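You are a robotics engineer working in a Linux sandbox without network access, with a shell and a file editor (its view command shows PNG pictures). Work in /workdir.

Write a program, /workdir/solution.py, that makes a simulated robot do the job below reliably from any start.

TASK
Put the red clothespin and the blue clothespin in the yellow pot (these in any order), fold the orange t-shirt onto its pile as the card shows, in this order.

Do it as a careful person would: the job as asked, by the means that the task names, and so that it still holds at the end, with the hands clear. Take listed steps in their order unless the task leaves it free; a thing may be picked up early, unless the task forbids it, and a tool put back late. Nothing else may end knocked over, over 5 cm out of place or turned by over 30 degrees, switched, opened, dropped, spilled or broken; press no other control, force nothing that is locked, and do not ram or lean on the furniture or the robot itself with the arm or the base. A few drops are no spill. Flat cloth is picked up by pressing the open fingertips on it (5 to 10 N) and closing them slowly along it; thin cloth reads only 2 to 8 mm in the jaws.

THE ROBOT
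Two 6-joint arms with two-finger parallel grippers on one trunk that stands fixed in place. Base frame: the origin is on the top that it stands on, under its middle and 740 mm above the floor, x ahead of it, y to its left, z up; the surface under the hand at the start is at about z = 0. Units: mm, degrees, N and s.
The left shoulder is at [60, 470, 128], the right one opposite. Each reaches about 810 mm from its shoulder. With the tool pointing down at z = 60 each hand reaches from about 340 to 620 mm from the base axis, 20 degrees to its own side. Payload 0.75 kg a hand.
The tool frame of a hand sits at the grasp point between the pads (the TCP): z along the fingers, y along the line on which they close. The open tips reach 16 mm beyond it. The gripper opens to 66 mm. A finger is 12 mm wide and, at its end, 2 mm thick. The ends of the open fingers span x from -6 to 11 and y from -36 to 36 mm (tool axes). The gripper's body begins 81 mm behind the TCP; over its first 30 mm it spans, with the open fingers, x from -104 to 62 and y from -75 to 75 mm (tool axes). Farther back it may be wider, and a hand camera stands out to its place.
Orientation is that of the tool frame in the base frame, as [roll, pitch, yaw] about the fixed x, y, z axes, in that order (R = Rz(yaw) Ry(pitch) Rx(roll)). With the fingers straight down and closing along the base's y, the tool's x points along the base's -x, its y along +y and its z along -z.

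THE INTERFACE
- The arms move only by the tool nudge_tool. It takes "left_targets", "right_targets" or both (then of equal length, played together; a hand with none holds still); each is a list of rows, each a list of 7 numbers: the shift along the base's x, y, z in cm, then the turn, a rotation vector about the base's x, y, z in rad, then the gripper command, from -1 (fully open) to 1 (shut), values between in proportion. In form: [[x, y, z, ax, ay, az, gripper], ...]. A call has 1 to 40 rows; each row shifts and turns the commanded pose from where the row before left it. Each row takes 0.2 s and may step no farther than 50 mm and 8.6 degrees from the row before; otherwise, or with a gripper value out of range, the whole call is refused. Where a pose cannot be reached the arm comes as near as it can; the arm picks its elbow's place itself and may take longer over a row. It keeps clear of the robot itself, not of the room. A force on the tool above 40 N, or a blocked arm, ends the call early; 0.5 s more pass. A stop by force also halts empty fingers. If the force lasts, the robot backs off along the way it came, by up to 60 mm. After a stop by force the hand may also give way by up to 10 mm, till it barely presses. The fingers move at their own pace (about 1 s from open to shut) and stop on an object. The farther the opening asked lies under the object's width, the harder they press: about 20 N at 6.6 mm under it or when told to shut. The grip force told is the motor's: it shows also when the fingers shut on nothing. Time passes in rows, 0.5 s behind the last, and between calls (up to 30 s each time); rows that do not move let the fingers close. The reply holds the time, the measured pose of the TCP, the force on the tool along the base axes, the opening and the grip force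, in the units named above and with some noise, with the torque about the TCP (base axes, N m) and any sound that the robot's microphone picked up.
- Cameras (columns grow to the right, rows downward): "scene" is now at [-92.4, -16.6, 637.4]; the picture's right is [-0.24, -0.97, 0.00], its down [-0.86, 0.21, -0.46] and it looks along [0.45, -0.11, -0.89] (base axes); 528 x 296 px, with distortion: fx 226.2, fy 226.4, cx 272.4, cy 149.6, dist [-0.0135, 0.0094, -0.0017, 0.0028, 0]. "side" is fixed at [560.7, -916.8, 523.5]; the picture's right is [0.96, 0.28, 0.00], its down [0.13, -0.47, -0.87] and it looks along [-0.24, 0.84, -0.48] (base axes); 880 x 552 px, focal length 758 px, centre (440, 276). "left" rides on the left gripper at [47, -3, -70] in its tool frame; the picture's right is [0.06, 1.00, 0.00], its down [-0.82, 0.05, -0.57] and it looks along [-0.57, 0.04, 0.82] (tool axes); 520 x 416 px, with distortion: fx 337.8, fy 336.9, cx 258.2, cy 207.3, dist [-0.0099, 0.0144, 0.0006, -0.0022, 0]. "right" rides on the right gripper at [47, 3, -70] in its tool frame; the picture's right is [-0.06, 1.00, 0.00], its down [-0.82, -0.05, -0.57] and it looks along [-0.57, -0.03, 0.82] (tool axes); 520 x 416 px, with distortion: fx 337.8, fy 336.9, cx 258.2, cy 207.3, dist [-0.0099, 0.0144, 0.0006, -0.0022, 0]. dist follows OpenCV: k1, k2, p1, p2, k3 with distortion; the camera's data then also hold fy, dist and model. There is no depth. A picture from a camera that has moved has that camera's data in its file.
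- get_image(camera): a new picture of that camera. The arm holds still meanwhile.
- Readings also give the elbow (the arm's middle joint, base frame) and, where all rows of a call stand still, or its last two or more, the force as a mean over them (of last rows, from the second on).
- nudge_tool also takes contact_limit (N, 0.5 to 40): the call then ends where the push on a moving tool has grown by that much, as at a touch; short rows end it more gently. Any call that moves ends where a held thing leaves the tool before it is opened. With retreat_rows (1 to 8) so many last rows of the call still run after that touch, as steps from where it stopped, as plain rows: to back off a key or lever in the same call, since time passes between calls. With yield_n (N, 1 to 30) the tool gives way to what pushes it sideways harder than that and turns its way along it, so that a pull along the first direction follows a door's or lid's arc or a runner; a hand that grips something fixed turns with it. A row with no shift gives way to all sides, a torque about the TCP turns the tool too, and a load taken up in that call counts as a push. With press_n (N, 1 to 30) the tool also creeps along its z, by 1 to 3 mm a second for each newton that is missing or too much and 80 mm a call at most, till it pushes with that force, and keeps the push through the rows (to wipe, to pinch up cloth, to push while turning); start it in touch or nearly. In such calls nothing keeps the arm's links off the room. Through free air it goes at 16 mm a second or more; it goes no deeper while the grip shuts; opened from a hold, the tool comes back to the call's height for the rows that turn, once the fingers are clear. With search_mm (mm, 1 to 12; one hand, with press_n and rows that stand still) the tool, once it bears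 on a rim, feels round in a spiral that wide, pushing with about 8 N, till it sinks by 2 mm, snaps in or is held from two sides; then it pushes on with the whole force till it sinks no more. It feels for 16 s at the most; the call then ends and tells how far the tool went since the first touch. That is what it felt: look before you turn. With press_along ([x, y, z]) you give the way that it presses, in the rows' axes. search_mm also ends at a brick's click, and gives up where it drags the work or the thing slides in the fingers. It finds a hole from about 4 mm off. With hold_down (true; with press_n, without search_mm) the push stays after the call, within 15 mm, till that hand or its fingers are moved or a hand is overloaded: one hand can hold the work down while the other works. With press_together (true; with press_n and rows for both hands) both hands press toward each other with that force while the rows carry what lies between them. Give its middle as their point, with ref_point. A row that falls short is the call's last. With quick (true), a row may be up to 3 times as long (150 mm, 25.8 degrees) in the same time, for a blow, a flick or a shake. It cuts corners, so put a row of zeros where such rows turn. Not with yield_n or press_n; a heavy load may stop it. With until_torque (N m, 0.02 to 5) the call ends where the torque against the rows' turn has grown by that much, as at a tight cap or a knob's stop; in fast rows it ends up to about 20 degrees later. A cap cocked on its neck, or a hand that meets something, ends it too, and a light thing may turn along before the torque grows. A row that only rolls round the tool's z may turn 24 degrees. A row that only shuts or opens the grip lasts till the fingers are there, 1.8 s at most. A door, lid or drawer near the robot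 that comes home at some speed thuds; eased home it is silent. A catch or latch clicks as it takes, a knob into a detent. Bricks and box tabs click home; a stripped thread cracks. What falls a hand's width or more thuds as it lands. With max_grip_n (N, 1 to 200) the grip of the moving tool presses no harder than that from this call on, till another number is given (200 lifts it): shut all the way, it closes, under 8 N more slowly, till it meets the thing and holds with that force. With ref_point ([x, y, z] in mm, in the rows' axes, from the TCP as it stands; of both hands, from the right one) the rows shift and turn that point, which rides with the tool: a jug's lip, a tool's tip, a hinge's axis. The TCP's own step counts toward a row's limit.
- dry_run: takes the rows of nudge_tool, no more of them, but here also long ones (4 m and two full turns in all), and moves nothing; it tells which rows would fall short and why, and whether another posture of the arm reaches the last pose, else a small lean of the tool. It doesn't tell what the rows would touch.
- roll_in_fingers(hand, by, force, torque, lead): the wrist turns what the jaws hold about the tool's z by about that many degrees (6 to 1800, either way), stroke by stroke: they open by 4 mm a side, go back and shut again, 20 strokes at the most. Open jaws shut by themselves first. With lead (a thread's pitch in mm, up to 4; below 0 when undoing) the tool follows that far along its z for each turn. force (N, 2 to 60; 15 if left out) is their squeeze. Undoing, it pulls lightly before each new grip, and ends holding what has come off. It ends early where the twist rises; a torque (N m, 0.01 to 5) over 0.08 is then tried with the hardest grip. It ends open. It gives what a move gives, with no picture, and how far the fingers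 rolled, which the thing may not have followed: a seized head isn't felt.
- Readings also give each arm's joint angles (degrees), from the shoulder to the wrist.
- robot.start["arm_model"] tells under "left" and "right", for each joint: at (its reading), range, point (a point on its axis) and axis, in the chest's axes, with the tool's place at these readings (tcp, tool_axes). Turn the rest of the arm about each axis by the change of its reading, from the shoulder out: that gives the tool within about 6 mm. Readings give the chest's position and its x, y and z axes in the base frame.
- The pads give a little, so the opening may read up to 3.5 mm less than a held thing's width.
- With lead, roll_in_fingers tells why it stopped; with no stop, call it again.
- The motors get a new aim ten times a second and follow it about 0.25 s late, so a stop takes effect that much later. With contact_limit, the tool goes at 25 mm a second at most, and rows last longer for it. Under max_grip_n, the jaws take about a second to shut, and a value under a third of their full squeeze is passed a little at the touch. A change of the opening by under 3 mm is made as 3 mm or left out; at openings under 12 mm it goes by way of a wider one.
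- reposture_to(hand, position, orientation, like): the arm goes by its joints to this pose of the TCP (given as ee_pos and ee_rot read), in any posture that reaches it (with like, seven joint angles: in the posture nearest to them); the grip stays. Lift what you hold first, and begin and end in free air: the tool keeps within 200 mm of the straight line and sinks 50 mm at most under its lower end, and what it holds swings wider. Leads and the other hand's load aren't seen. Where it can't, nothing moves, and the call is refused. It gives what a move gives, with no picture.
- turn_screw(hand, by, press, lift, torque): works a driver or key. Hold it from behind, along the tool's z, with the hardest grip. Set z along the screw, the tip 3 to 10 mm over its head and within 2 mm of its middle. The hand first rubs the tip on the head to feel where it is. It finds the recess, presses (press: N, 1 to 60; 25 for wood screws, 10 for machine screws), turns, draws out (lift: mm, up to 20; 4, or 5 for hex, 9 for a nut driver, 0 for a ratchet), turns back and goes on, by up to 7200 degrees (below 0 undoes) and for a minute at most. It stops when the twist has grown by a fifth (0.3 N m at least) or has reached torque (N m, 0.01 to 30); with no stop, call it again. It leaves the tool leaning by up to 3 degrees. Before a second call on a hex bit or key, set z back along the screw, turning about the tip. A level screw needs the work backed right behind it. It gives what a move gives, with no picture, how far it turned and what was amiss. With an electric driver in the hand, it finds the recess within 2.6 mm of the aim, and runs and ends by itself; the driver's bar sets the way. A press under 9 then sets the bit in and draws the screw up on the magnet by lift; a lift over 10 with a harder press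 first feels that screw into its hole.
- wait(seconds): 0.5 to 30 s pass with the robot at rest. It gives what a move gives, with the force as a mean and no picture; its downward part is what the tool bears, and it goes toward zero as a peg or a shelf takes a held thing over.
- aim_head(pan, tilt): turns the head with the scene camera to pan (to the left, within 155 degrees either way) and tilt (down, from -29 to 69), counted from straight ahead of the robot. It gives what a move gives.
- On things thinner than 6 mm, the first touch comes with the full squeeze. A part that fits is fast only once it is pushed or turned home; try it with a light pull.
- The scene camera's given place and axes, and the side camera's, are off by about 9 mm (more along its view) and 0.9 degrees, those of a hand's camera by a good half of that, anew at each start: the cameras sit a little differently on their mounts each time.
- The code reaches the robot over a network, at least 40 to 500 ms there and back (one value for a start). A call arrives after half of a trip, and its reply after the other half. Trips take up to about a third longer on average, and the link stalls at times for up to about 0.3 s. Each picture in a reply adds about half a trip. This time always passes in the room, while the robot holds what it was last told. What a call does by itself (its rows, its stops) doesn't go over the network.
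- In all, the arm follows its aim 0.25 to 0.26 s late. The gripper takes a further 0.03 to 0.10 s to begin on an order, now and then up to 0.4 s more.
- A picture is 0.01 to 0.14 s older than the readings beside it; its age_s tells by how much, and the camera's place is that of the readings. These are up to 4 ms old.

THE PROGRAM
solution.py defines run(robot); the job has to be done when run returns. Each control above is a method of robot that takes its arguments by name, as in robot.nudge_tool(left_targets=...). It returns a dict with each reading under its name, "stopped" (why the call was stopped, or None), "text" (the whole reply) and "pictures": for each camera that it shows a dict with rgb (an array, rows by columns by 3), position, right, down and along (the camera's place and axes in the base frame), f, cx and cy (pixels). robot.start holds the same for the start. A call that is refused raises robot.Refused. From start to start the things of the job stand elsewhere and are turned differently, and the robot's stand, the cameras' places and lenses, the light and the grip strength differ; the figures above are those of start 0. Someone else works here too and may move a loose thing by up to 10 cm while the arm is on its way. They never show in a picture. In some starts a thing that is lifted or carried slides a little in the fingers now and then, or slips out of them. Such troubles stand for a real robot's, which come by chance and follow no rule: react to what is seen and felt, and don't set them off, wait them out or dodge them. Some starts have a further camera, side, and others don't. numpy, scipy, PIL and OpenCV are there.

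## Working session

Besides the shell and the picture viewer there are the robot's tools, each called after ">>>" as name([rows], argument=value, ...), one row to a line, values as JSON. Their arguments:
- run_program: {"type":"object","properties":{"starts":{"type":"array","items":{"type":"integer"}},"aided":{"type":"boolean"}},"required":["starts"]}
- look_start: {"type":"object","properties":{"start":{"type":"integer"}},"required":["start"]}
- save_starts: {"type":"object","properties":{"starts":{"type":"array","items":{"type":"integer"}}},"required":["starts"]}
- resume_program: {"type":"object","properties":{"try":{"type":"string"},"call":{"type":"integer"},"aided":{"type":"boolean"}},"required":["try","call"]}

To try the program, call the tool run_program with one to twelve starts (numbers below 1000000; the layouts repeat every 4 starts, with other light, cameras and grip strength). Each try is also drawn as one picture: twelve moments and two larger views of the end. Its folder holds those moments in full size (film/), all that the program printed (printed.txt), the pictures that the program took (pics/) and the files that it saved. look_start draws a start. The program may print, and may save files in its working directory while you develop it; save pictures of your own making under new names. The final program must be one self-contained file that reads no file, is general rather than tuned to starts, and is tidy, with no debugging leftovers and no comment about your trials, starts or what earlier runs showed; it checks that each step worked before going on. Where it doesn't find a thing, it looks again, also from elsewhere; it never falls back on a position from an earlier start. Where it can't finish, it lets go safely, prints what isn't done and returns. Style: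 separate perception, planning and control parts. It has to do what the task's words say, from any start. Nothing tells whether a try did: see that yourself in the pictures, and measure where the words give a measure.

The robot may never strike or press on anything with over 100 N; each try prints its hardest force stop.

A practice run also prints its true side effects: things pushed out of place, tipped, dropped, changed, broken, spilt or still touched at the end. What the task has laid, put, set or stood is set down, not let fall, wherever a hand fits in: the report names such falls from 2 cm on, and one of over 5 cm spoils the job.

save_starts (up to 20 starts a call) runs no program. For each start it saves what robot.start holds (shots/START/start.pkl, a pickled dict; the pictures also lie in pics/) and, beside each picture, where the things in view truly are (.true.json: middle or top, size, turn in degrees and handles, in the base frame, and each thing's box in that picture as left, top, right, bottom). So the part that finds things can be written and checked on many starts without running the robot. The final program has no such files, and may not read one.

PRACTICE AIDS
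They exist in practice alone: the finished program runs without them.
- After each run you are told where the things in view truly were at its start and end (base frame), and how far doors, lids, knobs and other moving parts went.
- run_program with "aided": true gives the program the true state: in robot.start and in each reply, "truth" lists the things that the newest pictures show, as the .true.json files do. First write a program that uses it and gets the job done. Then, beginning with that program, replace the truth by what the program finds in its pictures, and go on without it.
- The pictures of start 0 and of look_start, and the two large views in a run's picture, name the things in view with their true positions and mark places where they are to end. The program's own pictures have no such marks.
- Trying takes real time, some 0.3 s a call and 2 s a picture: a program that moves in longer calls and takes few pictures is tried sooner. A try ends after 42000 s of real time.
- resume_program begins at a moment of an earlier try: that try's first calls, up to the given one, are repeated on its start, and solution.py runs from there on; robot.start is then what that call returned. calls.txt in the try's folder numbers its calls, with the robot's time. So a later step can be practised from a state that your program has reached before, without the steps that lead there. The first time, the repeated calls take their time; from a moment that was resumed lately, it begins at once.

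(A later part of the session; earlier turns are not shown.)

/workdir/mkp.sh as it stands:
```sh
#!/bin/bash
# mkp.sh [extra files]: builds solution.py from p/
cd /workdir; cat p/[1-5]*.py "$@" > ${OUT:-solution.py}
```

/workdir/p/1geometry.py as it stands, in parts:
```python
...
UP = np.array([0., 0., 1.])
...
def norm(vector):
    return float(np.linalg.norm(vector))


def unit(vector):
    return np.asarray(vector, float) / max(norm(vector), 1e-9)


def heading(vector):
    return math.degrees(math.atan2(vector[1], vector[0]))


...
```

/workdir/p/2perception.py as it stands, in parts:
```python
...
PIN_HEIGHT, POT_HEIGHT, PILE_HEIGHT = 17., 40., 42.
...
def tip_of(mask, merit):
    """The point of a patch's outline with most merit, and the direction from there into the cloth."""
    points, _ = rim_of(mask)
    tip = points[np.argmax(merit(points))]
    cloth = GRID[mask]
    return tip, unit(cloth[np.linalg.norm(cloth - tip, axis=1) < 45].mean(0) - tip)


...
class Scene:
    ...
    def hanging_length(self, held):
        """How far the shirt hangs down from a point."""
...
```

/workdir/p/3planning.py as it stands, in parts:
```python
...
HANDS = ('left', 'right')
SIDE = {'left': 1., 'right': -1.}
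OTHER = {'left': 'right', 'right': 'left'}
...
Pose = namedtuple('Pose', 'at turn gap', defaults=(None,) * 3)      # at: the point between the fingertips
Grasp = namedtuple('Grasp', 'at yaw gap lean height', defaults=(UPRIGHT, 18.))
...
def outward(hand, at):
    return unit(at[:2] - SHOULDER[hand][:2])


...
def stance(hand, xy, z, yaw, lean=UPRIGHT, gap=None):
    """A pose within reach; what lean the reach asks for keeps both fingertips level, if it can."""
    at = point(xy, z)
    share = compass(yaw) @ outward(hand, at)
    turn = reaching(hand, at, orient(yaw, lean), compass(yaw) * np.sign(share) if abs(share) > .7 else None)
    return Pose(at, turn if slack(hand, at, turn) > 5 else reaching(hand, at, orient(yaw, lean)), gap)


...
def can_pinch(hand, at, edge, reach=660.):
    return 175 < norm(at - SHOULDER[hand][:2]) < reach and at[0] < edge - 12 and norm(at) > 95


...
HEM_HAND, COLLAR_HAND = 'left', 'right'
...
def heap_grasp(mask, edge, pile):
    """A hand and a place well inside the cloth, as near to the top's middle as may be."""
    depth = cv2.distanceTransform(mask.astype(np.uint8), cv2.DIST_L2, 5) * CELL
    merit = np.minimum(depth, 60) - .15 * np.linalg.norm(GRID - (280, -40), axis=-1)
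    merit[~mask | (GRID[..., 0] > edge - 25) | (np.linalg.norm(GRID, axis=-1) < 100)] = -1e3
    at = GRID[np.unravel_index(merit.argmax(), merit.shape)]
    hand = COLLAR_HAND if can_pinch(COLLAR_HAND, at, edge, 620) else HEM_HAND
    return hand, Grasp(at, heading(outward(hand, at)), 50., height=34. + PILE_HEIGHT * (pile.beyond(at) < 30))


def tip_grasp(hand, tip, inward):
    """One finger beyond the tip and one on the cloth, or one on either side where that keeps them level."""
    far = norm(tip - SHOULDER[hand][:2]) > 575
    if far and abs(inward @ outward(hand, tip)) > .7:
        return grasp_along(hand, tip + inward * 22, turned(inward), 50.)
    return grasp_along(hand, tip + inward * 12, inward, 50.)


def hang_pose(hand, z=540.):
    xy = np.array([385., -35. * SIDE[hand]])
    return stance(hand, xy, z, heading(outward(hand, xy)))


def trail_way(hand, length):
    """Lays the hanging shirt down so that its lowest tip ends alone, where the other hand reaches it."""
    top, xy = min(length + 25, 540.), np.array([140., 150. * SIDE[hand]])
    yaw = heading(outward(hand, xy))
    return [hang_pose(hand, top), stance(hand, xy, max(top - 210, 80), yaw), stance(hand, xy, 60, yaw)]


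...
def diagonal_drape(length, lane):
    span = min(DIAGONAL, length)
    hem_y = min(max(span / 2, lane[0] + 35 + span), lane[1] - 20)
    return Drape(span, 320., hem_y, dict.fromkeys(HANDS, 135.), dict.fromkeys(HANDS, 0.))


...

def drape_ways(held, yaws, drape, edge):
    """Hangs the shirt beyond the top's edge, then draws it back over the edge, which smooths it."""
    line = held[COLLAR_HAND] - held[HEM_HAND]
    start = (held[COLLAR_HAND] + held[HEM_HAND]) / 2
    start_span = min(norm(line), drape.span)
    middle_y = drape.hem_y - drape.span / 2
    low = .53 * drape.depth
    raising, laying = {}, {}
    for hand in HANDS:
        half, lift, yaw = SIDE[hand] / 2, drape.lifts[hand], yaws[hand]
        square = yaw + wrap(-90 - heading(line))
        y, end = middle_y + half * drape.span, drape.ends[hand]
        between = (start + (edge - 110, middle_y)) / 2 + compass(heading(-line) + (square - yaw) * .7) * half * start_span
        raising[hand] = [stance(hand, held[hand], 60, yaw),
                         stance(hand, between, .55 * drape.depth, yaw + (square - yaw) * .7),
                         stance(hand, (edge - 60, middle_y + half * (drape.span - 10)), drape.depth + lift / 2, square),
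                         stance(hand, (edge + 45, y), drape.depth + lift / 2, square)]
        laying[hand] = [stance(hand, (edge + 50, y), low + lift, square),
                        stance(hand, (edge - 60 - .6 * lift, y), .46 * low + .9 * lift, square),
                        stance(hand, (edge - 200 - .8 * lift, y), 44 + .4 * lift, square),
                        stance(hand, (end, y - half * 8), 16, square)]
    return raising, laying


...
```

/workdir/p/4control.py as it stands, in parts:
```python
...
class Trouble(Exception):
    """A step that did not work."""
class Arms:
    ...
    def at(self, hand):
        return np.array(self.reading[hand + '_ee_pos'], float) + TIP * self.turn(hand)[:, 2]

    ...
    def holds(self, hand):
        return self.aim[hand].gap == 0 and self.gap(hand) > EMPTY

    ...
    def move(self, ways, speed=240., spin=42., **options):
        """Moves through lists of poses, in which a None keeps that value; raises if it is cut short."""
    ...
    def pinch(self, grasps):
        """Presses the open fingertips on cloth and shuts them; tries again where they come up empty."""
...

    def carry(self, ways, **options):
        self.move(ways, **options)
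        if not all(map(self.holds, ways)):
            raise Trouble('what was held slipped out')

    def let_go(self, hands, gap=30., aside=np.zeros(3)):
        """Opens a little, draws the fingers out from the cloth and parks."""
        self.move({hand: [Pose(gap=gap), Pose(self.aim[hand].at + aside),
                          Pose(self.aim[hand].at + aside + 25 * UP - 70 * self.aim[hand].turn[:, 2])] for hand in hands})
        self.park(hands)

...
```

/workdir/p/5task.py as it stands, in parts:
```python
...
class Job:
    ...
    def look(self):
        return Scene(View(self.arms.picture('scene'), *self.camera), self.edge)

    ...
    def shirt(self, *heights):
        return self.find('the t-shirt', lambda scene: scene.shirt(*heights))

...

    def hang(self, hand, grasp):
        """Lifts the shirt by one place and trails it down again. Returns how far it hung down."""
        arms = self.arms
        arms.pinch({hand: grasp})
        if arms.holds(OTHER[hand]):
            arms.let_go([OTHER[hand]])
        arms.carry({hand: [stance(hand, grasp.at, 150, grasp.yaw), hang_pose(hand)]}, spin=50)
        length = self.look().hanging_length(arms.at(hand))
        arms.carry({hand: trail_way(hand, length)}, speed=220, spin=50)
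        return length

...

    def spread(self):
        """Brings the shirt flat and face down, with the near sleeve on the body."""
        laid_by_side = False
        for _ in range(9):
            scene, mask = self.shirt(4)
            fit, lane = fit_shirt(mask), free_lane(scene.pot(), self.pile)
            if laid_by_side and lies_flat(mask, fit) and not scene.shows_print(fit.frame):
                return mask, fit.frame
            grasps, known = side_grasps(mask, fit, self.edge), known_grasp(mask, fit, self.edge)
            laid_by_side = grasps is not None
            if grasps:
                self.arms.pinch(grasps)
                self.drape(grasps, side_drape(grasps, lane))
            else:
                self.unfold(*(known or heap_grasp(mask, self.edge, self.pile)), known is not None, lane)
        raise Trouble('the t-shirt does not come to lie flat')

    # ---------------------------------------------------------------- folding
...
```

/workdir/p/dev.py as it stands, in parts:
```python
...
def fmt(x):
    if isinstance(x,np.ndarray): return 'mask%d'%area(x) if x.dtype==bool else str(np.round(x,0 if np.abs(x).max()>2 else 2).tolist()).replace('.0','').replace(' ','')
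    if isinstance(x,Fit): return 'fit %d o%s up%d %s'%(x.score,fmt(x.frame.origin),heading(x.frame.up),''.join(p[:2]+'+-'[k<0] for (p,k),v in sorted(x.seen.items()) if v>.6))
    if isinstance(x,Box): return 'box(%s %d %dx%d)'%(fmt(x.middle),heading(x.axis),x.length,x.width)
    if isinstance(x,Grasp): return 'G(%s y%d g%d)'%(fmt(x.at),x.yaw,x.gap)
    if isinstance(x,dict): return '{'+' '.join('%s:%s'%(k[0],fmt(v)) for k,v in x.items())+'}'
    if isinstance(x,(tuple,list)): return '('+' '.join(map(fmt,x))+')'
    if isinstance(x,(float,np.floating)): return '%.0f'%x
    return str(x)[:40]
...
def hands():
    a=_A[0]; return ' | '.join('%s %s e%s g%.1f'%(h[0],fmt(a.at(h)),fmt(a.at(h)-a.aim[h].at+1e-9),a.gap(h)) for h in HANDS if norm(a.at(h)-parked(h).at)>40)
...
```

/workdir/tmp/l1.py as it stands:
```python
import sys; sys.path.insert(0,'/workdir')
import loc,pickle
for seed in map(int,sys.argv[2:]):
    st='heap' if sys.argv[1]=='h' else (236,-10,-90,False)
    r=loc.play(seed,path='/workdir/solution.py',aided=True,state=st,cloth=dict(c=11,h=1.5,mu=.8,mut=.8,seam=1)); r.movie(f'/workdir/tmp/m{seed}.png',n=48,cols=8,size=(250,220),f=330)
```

View /workdir/tmp/m3.png

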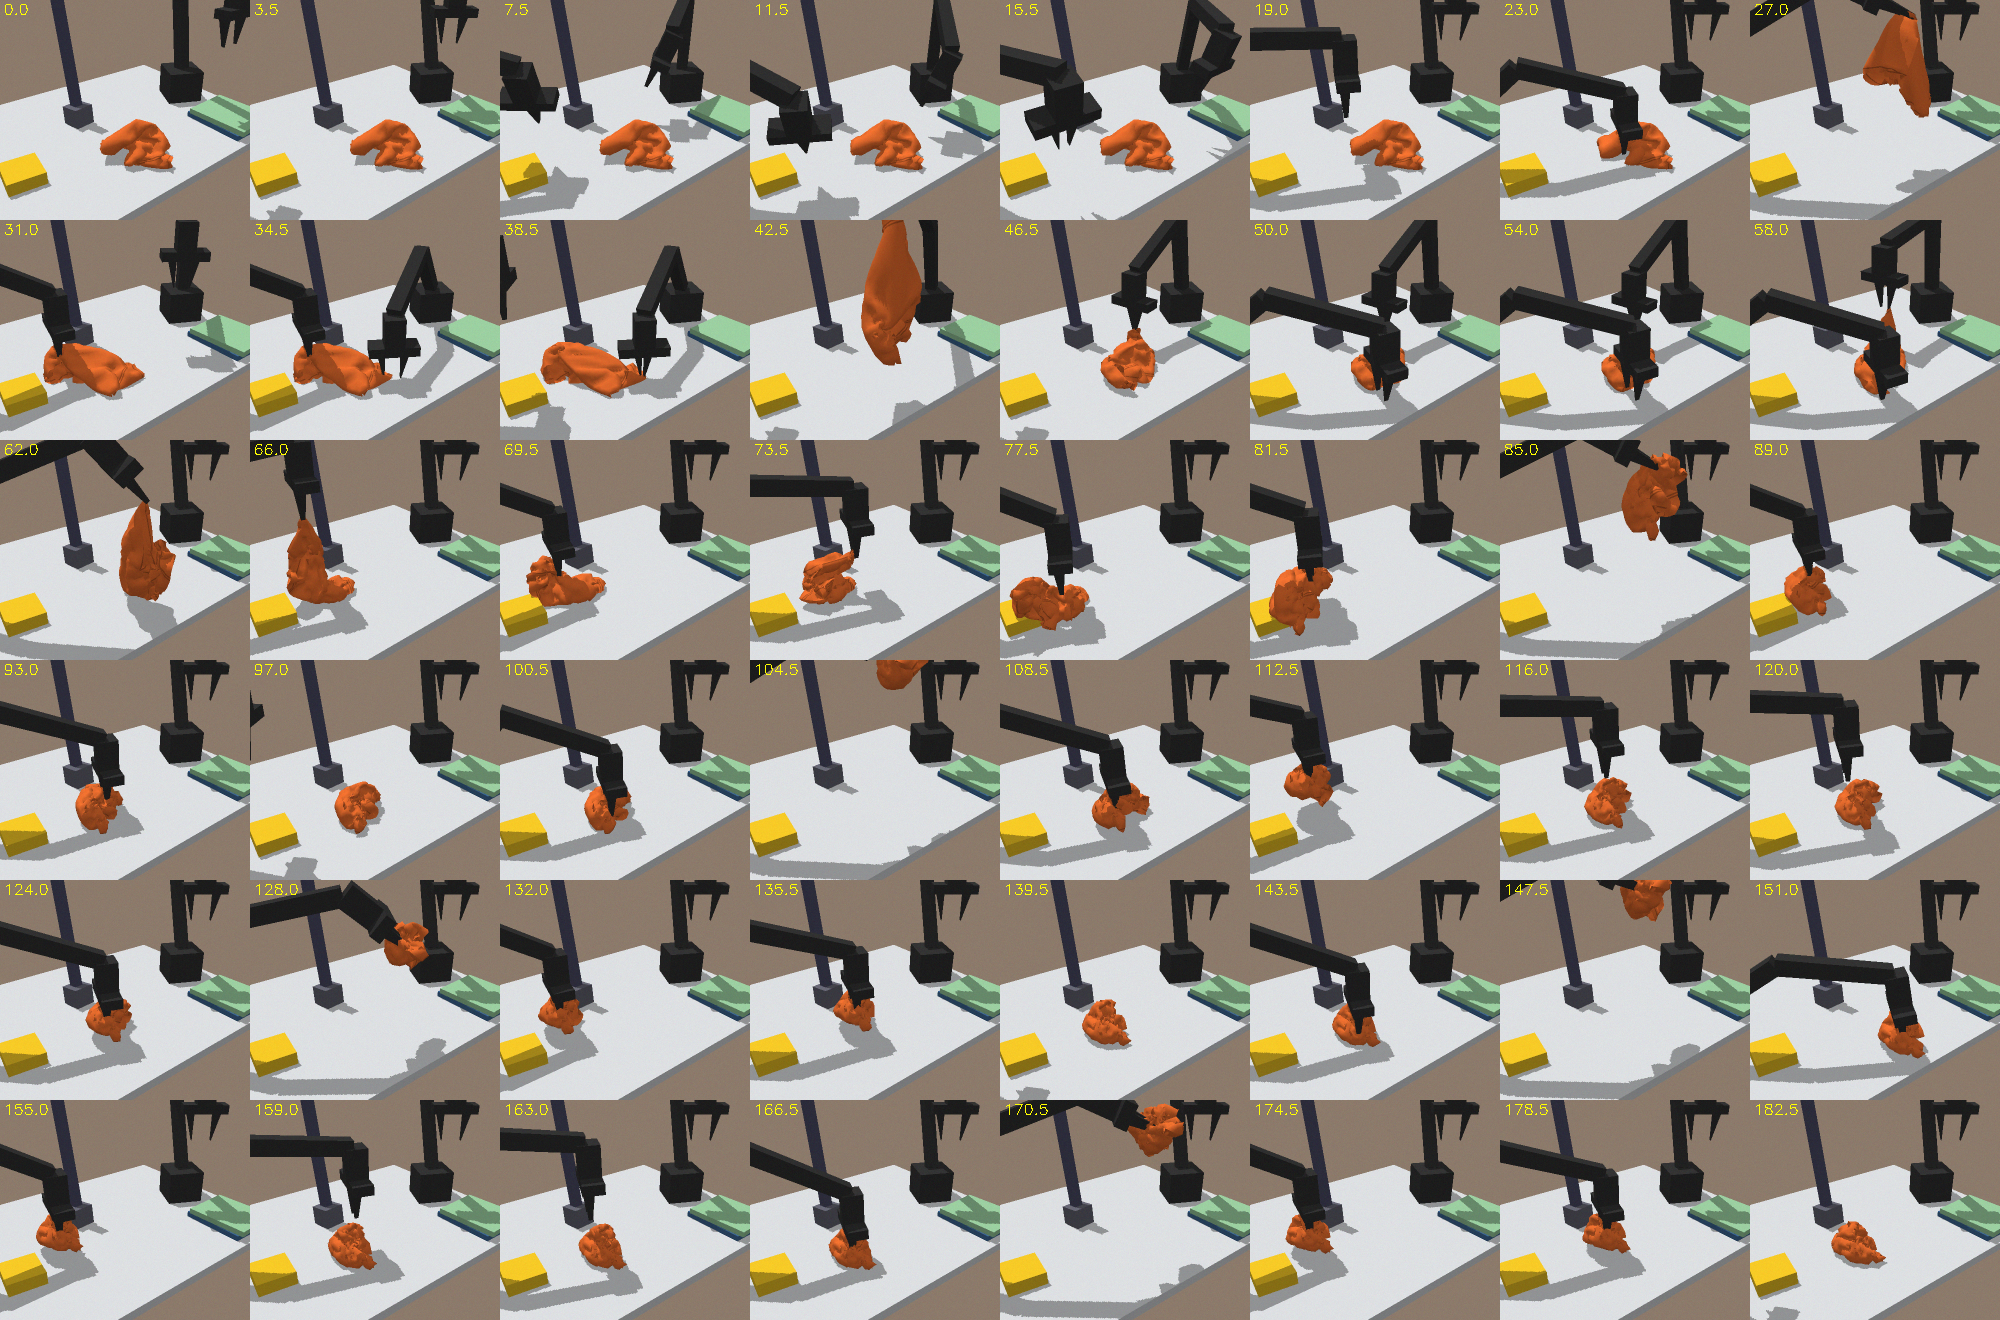

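```bash
cd /workdir && grep -n "def params" -A14 sim/cloth.py; cat > ed.py <<'E'
def sub(f,*pairs):
    s=open(f).read()
    for a,b in pairs:
        assert s.count(a)==1,(f,s.count(a),a); s=s.replace(a,b)
    open(f,'w').write(s)
def between(f,a,b,new):
    s=open(f).read(); i=s.index(a); j=s.index(b,i); open(f,'w').write(s[:i]+new+s[j:])
E
python3 - <<'E'
from ed import *
sub('p/3planning.py',
("return [hang_pose(hand, top), stance(hand, xy, max(top - 210, 80), yaw), stance(hand, xy, 60, yaw)]","return [hang_pose(hand, top), stance(hand, xy, max(top - 250, 60), yaw)]"),
("top, xy = min(length + 25, 540.), np.array([140., 150. * SIDE[hand]])","top, xy = np.clip(length + 15, 220, 540), np.array([140., 150. * SIDE[hand]])"),
("50., height=34. + PILE_HEIGHT","OPENING, height=40. + PILE_HEIGHT"),
("def drape_ways(held, yaws, drape, edge):","def drape_ways(hands, yaws, drape, edge):"),
("    line = held[COLLAR_HAND] - held[HEM_HAND]\n","    held = {hand: at[:2] for hand, at in hands.items()}\n    line = held[COLLAR_HAND] - held[HEM_HAND]\n"),
("[stance(hand, held[hand], 60, yaw),","[stance(hand, held[hand], max(hands[hand][2], 60), yaw),"))
sub('p/4control.py',
("    def carry(self, ways","""    def grab(self, hand, grasp):
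        \"\"\"Takes the upper folds of a heap, or pinches the cloth where it lies too low for that.\"\"\"
        self.move({hand: [stance(hand, grasp.at, grasp.height + z, grasp.yaw, gap=grasp.gap) for z in (130, 0)]
                         + [Pose(gap=0)]}, spin=60)
        if not self.holds(hand):
            self.pinch({hand: grasp._replace(gap=44., height=grasp.height - 14)})

    def carry(self, ways"""))
between('p/5task.py',"    def hang(self","    def spread(self",'''    def hang(self, hand):
        """Lifts the shirt by what a hand holds and trails it down again. Returns how far it hung down."""
        arms = self.arms
        arms.carry({hand: [Pose(arms.aim[hand].at + 130 * UP)]})
        if arms.holds(OTHER[hand]):
            arms.let_go([OTHER[hand]], 50.)
        arms.carry({hand: [hang_pose(hand)]}, spin=50)
        length = self.look().hanging_length(arms.at(hand))
        arms.carry({hand: trail_way(hand, length)}, speed=220, spin=50)
        return length

    def drape(self, grasps, drape):
        """Lays the shirt out from both hands, which hold it at these grasps."""
        arms = self.arms
        raising, laying = drape_ways({hand: arms.at(hand) for hand in HANDS},
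                                     {hand: grasp.yaw for hand, grasp in grasps.items()}, drape, self.edge)
        arms.carry(raising, speed=220)
        arms.carry(laying, speed=190)
        arms.let_go(HANDS)

    def unfold(self, hand, at_corner, lane):
        """Takes the lowest tip, hand after hand, until the shirt is held by a diagonal, and lays it out."""
        arms = self.arms
        for turn in range(6):
            length = self.hang(hand)
            held, other = arms.at(hand)[:2], OTHER[hand]
            tip, inward = tip_of(self.shirt(4)[1], lambda points: points @ unit(hang_pose(hand).at[:2] - held))
            if not can_pinch(other, tip, self.edge, 700) or norm(tip - held) < 140:
                raise Trouble('the lowest tip lies out of reach')
            grasps = {hand: Grasp(held, heading(outward(hand, held)), 0.), other: tip_grasp(other, tip, inward)}
            arms.pinch({other: grasps[other]})
            if (at_corner or turn > 0) and length > 420 - 15 * turn:
                return self.drape(grasps, diagonal_drape(length + 20, lane))
            hand = other
        raise Trouble('the t-shirt does not come loose')

''')
sub('p/5task.py',("""            else:
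                self.unfold(*(known or heap_grasp(mask, self.edge, self.pile)), known is not None, lane)
""","""            elif known:
                self.arms.pinch(dict([known]))
                self.unfold(known[0], True, lane)
            else:
                hand, grasp = heap_grasp(mask, self.edge, self.pile)
                self.arms.grab(hand, grasp)
                self.unfold(hand, False, lane)
"""))
E
sed -i "s|return str(np.round(x,0 if np.abs(x).max()>2 else 2).tolist())||; s|str(np.round(x,0 if np.abs(x).max()>2 else 2).tolist()).replace('.0','').replace(' ','')|str(np.round(x).astype(int).tolist()).replace(' ','')|" p/dev.py
./mkp.sh p/dev.py; cat > l2.sh <<'E'
#!/bin/bash
# l2.sh kind seedA seedB : two local runs side by side
cd /workdir; (timeout 560 ./py tmp/l1.py $1 $2 > tmp/o$2.txt 2>&1) & timeout 560 ./py tmp/l1.py $1 $3 > tmp/o$3.txt 2>&1; wait; tail -4 tmp/o$2.txt tmp/o$3.txt | cut -c1-600
E
chmod +x l2.sh; ./l2.sh h 0 3; grep -v "pinched\|let go" loc/0/log.txt | cut -c1-170 | head -40;  grep -v "pinched\|let go" loc/3/log.txt | cut -c1-170 | head -40
```

```text
37:def params(c=24.,h=2.2,mu=.5,mut=.5,damp=2.5,comp=.25,seam=0.,visc=.02):
38-    PAR[:5]=h,mu,mut,damp,comp; PAR[6]=visc; PAR[7]=.6
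39-    k=9810*c**3*BS*np.where(SM,seam,1.)*DT*DT
40-    BC[:]=BK*W[BI]*(k/(1+k*(BK**2*W[BI]).sum(1)))[:,None]
41-params(); PAR[5]=480
42-BOX=f4(6,5); NBOX=i4(1)       # centre, 3 axes, half sizes
43-MAXC=60000; CI=i4(MAXC,4); CB=f4(MAXC); CN=f4(MAXC); NC=i4(1); CS=np.zeros(MAXC,'f')
44-PREV=i4(N+NK,12); NPREV=i4(N+NK); TMP=i4(12)
45-MAXP=400; PI=i4(MAXP,3); PB=f4(MAXP); P0=f4(MAXP); P1=f4(MAXP); NP=i4(1)
46-HS=8192; HEAD=i4(HS+1); CELL=i4(N+NK); ORD=i4(N+NK); CELLS=12.
47-CAND=i4(MAXC,2); SGN=i4(N+NK,12); NSGN=i4(N+NK)
48-def _hash(i:'i',j:'i',k:'i')->'i':
49-    return ((i&31)+((j&15)<<5)+((k&15)<<9))
50-def broad():
51-    h=PAR[0]; tt=DT*SUB*1.3
#16 t21 r0 camera [5,0,2] 8 res 0.3
#19 t21 r0 fit 208 o[551,225] up-155 cu+ne-sl+ mask40324 T[[302,98],[221,56],[405,-17],[366,-109],[278,27]] open 0.24 top 105
#23 t31 r0 hang 166 r [385,35,540] e[0,0,0] g2.7 T[[397,91],[345,103],[445,-20],[363,-44],[360,76]] open 0.17 top 563
#25 t35 r0 pinch {l:G([251,-67] y-40 g50)}
#36 t56 r0 hang 418 l [385,-35,540] e[0,0,0] g1.8 T[[313,-17],[307,5],[400,-67],[488,-16],[359,28]] open 0.13 top 538
#38 t60 r0 pinch {r:G([319,90] y55 g50)}
#47 t78 r0 >> trouble: the fingers found no cloth
#47 t78 r0 RECOVER l [140,150,183] e[0,0,0] g1.8 | r [319,90,0] e[0,0,0] g0.0
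#53 t90 r0 fit 247 o[444,139] up-149 ar-cu-sl- mask34536 T[[63,59],[72,124],[159,-20],[223,80],[127,90]] open 0.20 top 111
#57 t98 r0 hang 248 r [385,35,540] e[0,0,0] g3.6 T[[428,7],[343,7],[436,8],[389,128],[302,26]] open 0.14 top 565
#59 t103 r0 pinch {l:G([275,-42] y-58 g50)}
#67 t118 r0 hang 362 l [385,-35,540] e[0,0,0] g1.8 T[[432,-66],[406,-27],[429,-53],[320,-69],[348,25]] open 0.11 top 539
#69 t122 r0 pinch {r:G([386,63] y49 g50)}
#77 t138 r0 hang 308 r [385,35,540] e[0,0,0] g1.8 T[[354,106],[429,84],[351,79],[315,21],[384,-9]] open 0.12 top 548
#79 t142 r0 pinch {l:G([392,8] y-66 g50)}
#87 t158 r1 hang 350 l [385,-35,540] e[0,0,0] g1.8 T[[419,28],[344,-16],[357,7],[447,-45],[366,-95]] open 0.12 top 547
#89 t162 r1 pinch {r:G([395,52] y57 g50)}
#98 t180 r1 >> trouble: the fingers found no cloth
#98 t180 r1 RECOVER l [140,150,115] e[0,0,0] g1.8 | r [395,52,0] e[0,0,0] g0.0
#104 t191 r1 fit 237 o[56,322] up-68 ar+cu+sl+ mask27728 T[[187,99],[155,45],[249,40],[302,131],[314,71]] open 0.16 top 82
#108 t200 r1 hang 220 r [385,35,540] e[0,0,0] g2.7 T[[353,62],[357,24],[416,25],[401,111],[395,29]] open 0.11 top 579
#110 t205 r1 pinch {l:G([257,-63] y-52 g50)}
#118 t220 r1 hang 232 l [385,-35,540] e[0,0,0] g3.6 T[[387,-46],[390,19],[419,-12],[403,-110],[365,-49]] open 0.09 top 552
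#120 t225 r1 pinch {r:G([335,44] y54 g50)}
#131 t246 r1 hang 316 r [385,35,540] e[0,0,0] g1.8 T[[346,3],[343,57],[319,8],[386,-77],[390,-3]] open 0.09 top 544
#133 t250 r1 pinch {l:G([288,19] y-50 g50)}
#141 t265 r1 hang 276 l [385,-35,540] e[0,0,0] g2.7 T[[357,-37],[390,-25],[403,-42],[321,-78],[346,-10]] open 0.07 top 548
#143 t269 r2 pinch {r:G([344,113] y47 g50)}
#151 t285 r2 hang 242 r [385,35,540] e[0,0,0] g4.5 T[[364,22],[368,82],[349,45],[345,-55],[379,0]] open 0.08 top 552
#153 t290 r2 pinch {l:G([323,-44] y-58 g50)}
#161 t305 r2 hang 254 l [385,-35,540] e[0,0,0] g2.7 T[[404,-31],[355,-8],[351,-30],[416,-51],[350,-70]] open 0.07 top 552
#163 t309 r2 pinch {r:G([284,17] y35 g50)}
#166 t317 r2 >> trouble: the t-shirt does not come loose
#166 t317 r2 RECOVER l [140,150,60] e[0,0,0] g2.7 | r [284,17,1] e[0,0,0] g1.8
#170 t323 r2 fit 254 o[-107,-129] up41 ar-cu-sh- mask20156 T[[225,39],[182,74],[199,-46],[261,-38],[214,-92]] open 0.12 top 77
#174 t331 r2 hang 0 r [385,35,540] e[0,0,0] g12.6 T[[380,109],[335,116],[372,37],[416,41],[378,-10]] open 0.11 top 567
#176 t336 r2 >> trouble: the lowest tip lies out of reach
#176 t336 r2 RECOVER r [140,-150,60] e[0,0,0] g12.6
#182 t345 r2 fit 249 o[564,-69] up148 ar+cu+sh+sl+ mask16712 T[[204,18],[166,27],[191,-61],[250,-22],[224,-99]] open 0.11 top 80
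#186 t354 r2 hang 100 r [385,35,540] e[0,0,0] g9.0 T[[344,95],[341,92],[376,22],[404,58],[396,-13]] open 0.10 top 559
#16 t17 r0 camera [-3,6,-3] 8 res 0.2
#19 t17 r0 fit 237 o[368,-279] up94 ne-ne+sh+ mask37688 T[[267,64],[205,-30],[179,57],[391,88],[317,-1]] open 0.23 top 107
#23 t25 r0 hang 312 r [385,35,539] e[0,0,-1] g2.7 T[[334,10],[419,23],[384,-30],[345,135],[421,-6]] open 0.13 top 557
#25 t28 r0 pinch {l:G([313,43] y-38 g50)}
#33 t42 r0 hang 416 l [385,-35,539] e[0,0,-1] g2.7 T[[445,7],[396,-35],[409,-11],[378,-30],[491,-51]] open 0.12 top 559
#35 t45 r0 pinch {r:G([316,-31] y36 g50)}
#43 t62 r0 fit 227 o[-126,-42] up11 ne+sh-sh+ mask51648 T[[263,7],[173,-179],[231,-61],[125,217],[263,94]] open 0.34 top 65
#47 t69 r0 hang 394 r [385,35,539] e[0,0,-1] g1.8 T[[390,24],[403,-32],[419,52],[327,98],[376,117]] open 0.13 top 555
#49 t72 r0 pinch {l:G([303,17] y-37 g50)}
#57 t85 r0 hang 392 l [385,-35,539] e[0,0,-1] g3.6 T[[484,-3],[363,35],[331,-31],[392,-14],[373,-91]] open 0.13 top 556
#59 t88 r0 pinch {r:G([342,82] y68 g50)}
#70 t107 r0 hang 422 r [385,35,539] e[0,0,-1] g1.8 T[[444,29],[403,18],[341,-69],[411,117],[341,17]] open 0.13 top 560
#72 t110 r0 pinch {l:G([373,18] y-77 g50)}
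#80 t127 r0 fit 329 o[107,-197] up78 ne-ne+sl- mask64736 T[[136,-21],[193,-32],[341,57],[95,209],[268,170]] open 0.42 top 66
#81 t131 r0 pinch {r:G([238,4] y69 g44)}
#87 t139 r0 hang 260 r [385,35,539] e[0,0,-1] g7.2 T[[341,-15],[358,5],[423,23],[316,109],[409,101]] open 0.15 top 562
#89 t142 r0 pinch {l:G([248,13] y-37 g50)}
#97 t156 r1 hang 330 l [385,-35,539] e[0,0,-1] g7.2 T[[349,20],[333,-27],[426,-69],[386,-12],[425,-48]] open 0.11 top 562
#99 t159 r1 pinch {r:G([369,61] y51 g50)}
#108 t174 r1 >> trouble: the fingers found no cloth
#108 t174 r1 RECOVER l [140,150,95] e[0,0,0] g7.2 | r [369,61,-2] e[0,0,0] g0.0
#114 t185 r1 fit 295 o[308,429] up-122 ne+sh+sl+ mask29584 T[[215,103],[277,68],[275,125],[88,108],[173,136]] open 0.18 top 83
#118 t193 r1 hang 288 r [385,35,539] e[0,0,-1] g3.6 T[[399,41],[431,12],[418,54],[328,53],[373,96]] open 0.11 top 574
#120 t197 r1 pinch {l:G([241,-38] y-55 g50)}
#128 t210 r1 hang 262 l [385,-35,539] e[0,0,-1] g1.8 T[[416,-76],[369,-51],[364,-71],[383,-28],[350,-61]] open 0.09 top 554
#130 t214 r1 pinch {r:G([366,51] y59 g50)}
#139 t229 r1 >> trouble: the fingers found no cloth
#139 t229 r1 RECOVER l [140,150,60] e[0,0,0] g1.8 | r [366,51,-2] e[0,0,0] g0.0
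#145 t240 r1 fit 309 o[405,-243] up140 ar-cu-sl- mask24268 T[[225,100],[297,50],[259,2],[227,45],[189,28]] open 0.15 top 81
#146 t244 r1 pinch {r:G([234,42] y71 g44)}
#152 t252 r1 hang 0 r [385,35,539] e[0,0,-1] g14.4 T[[359,56],[409,-15],[390,-17],[297,45],[342,40]] open 0.08 top 649
#154 t256 r1 >> trouble: the lowest tip lies out of reach
#154 t256 r1 RECOVER r [141,-150,60] e[1,0,0] g14.4
#160 t264 r2 fit 250 o[356,-336] up136 ar-cu-sl- mask25344 T[[218,17],[279,-28],[221,-91],[113,-16],[139,-59]] open 0.16 top 72
#164 t271 r2 hang 190 r [385,35,539] e[0,0,-1] g1.8 T[[383,74],[427,21],[398,-31],[319,63],[359,30]] open 0.10 top 569
#166 t275 r2 pinch {l:G([216,-23] y-34 g50)}
#174 t288 r2 hang 226 l [385,-35,539] e[0,0,-1] g1.8 T[[385,-21],[355,-69],[360,-113],[395,-46],[358,-58]] open 0.07 top 561
#176 t292 r2 pinch {r:G([248,68] y65 g50)}
#184 t306 r2 hang 252 r [385,35,539] e[0,0,-1] g2.7 T[[399,47],[358,4],[310,10],[373,84],[360,44]] open 0.07 top 558
#186 t309 r2 pinch {l:G([354,-109] y-49 g50)}tail: option used in invalid context -- 4
```

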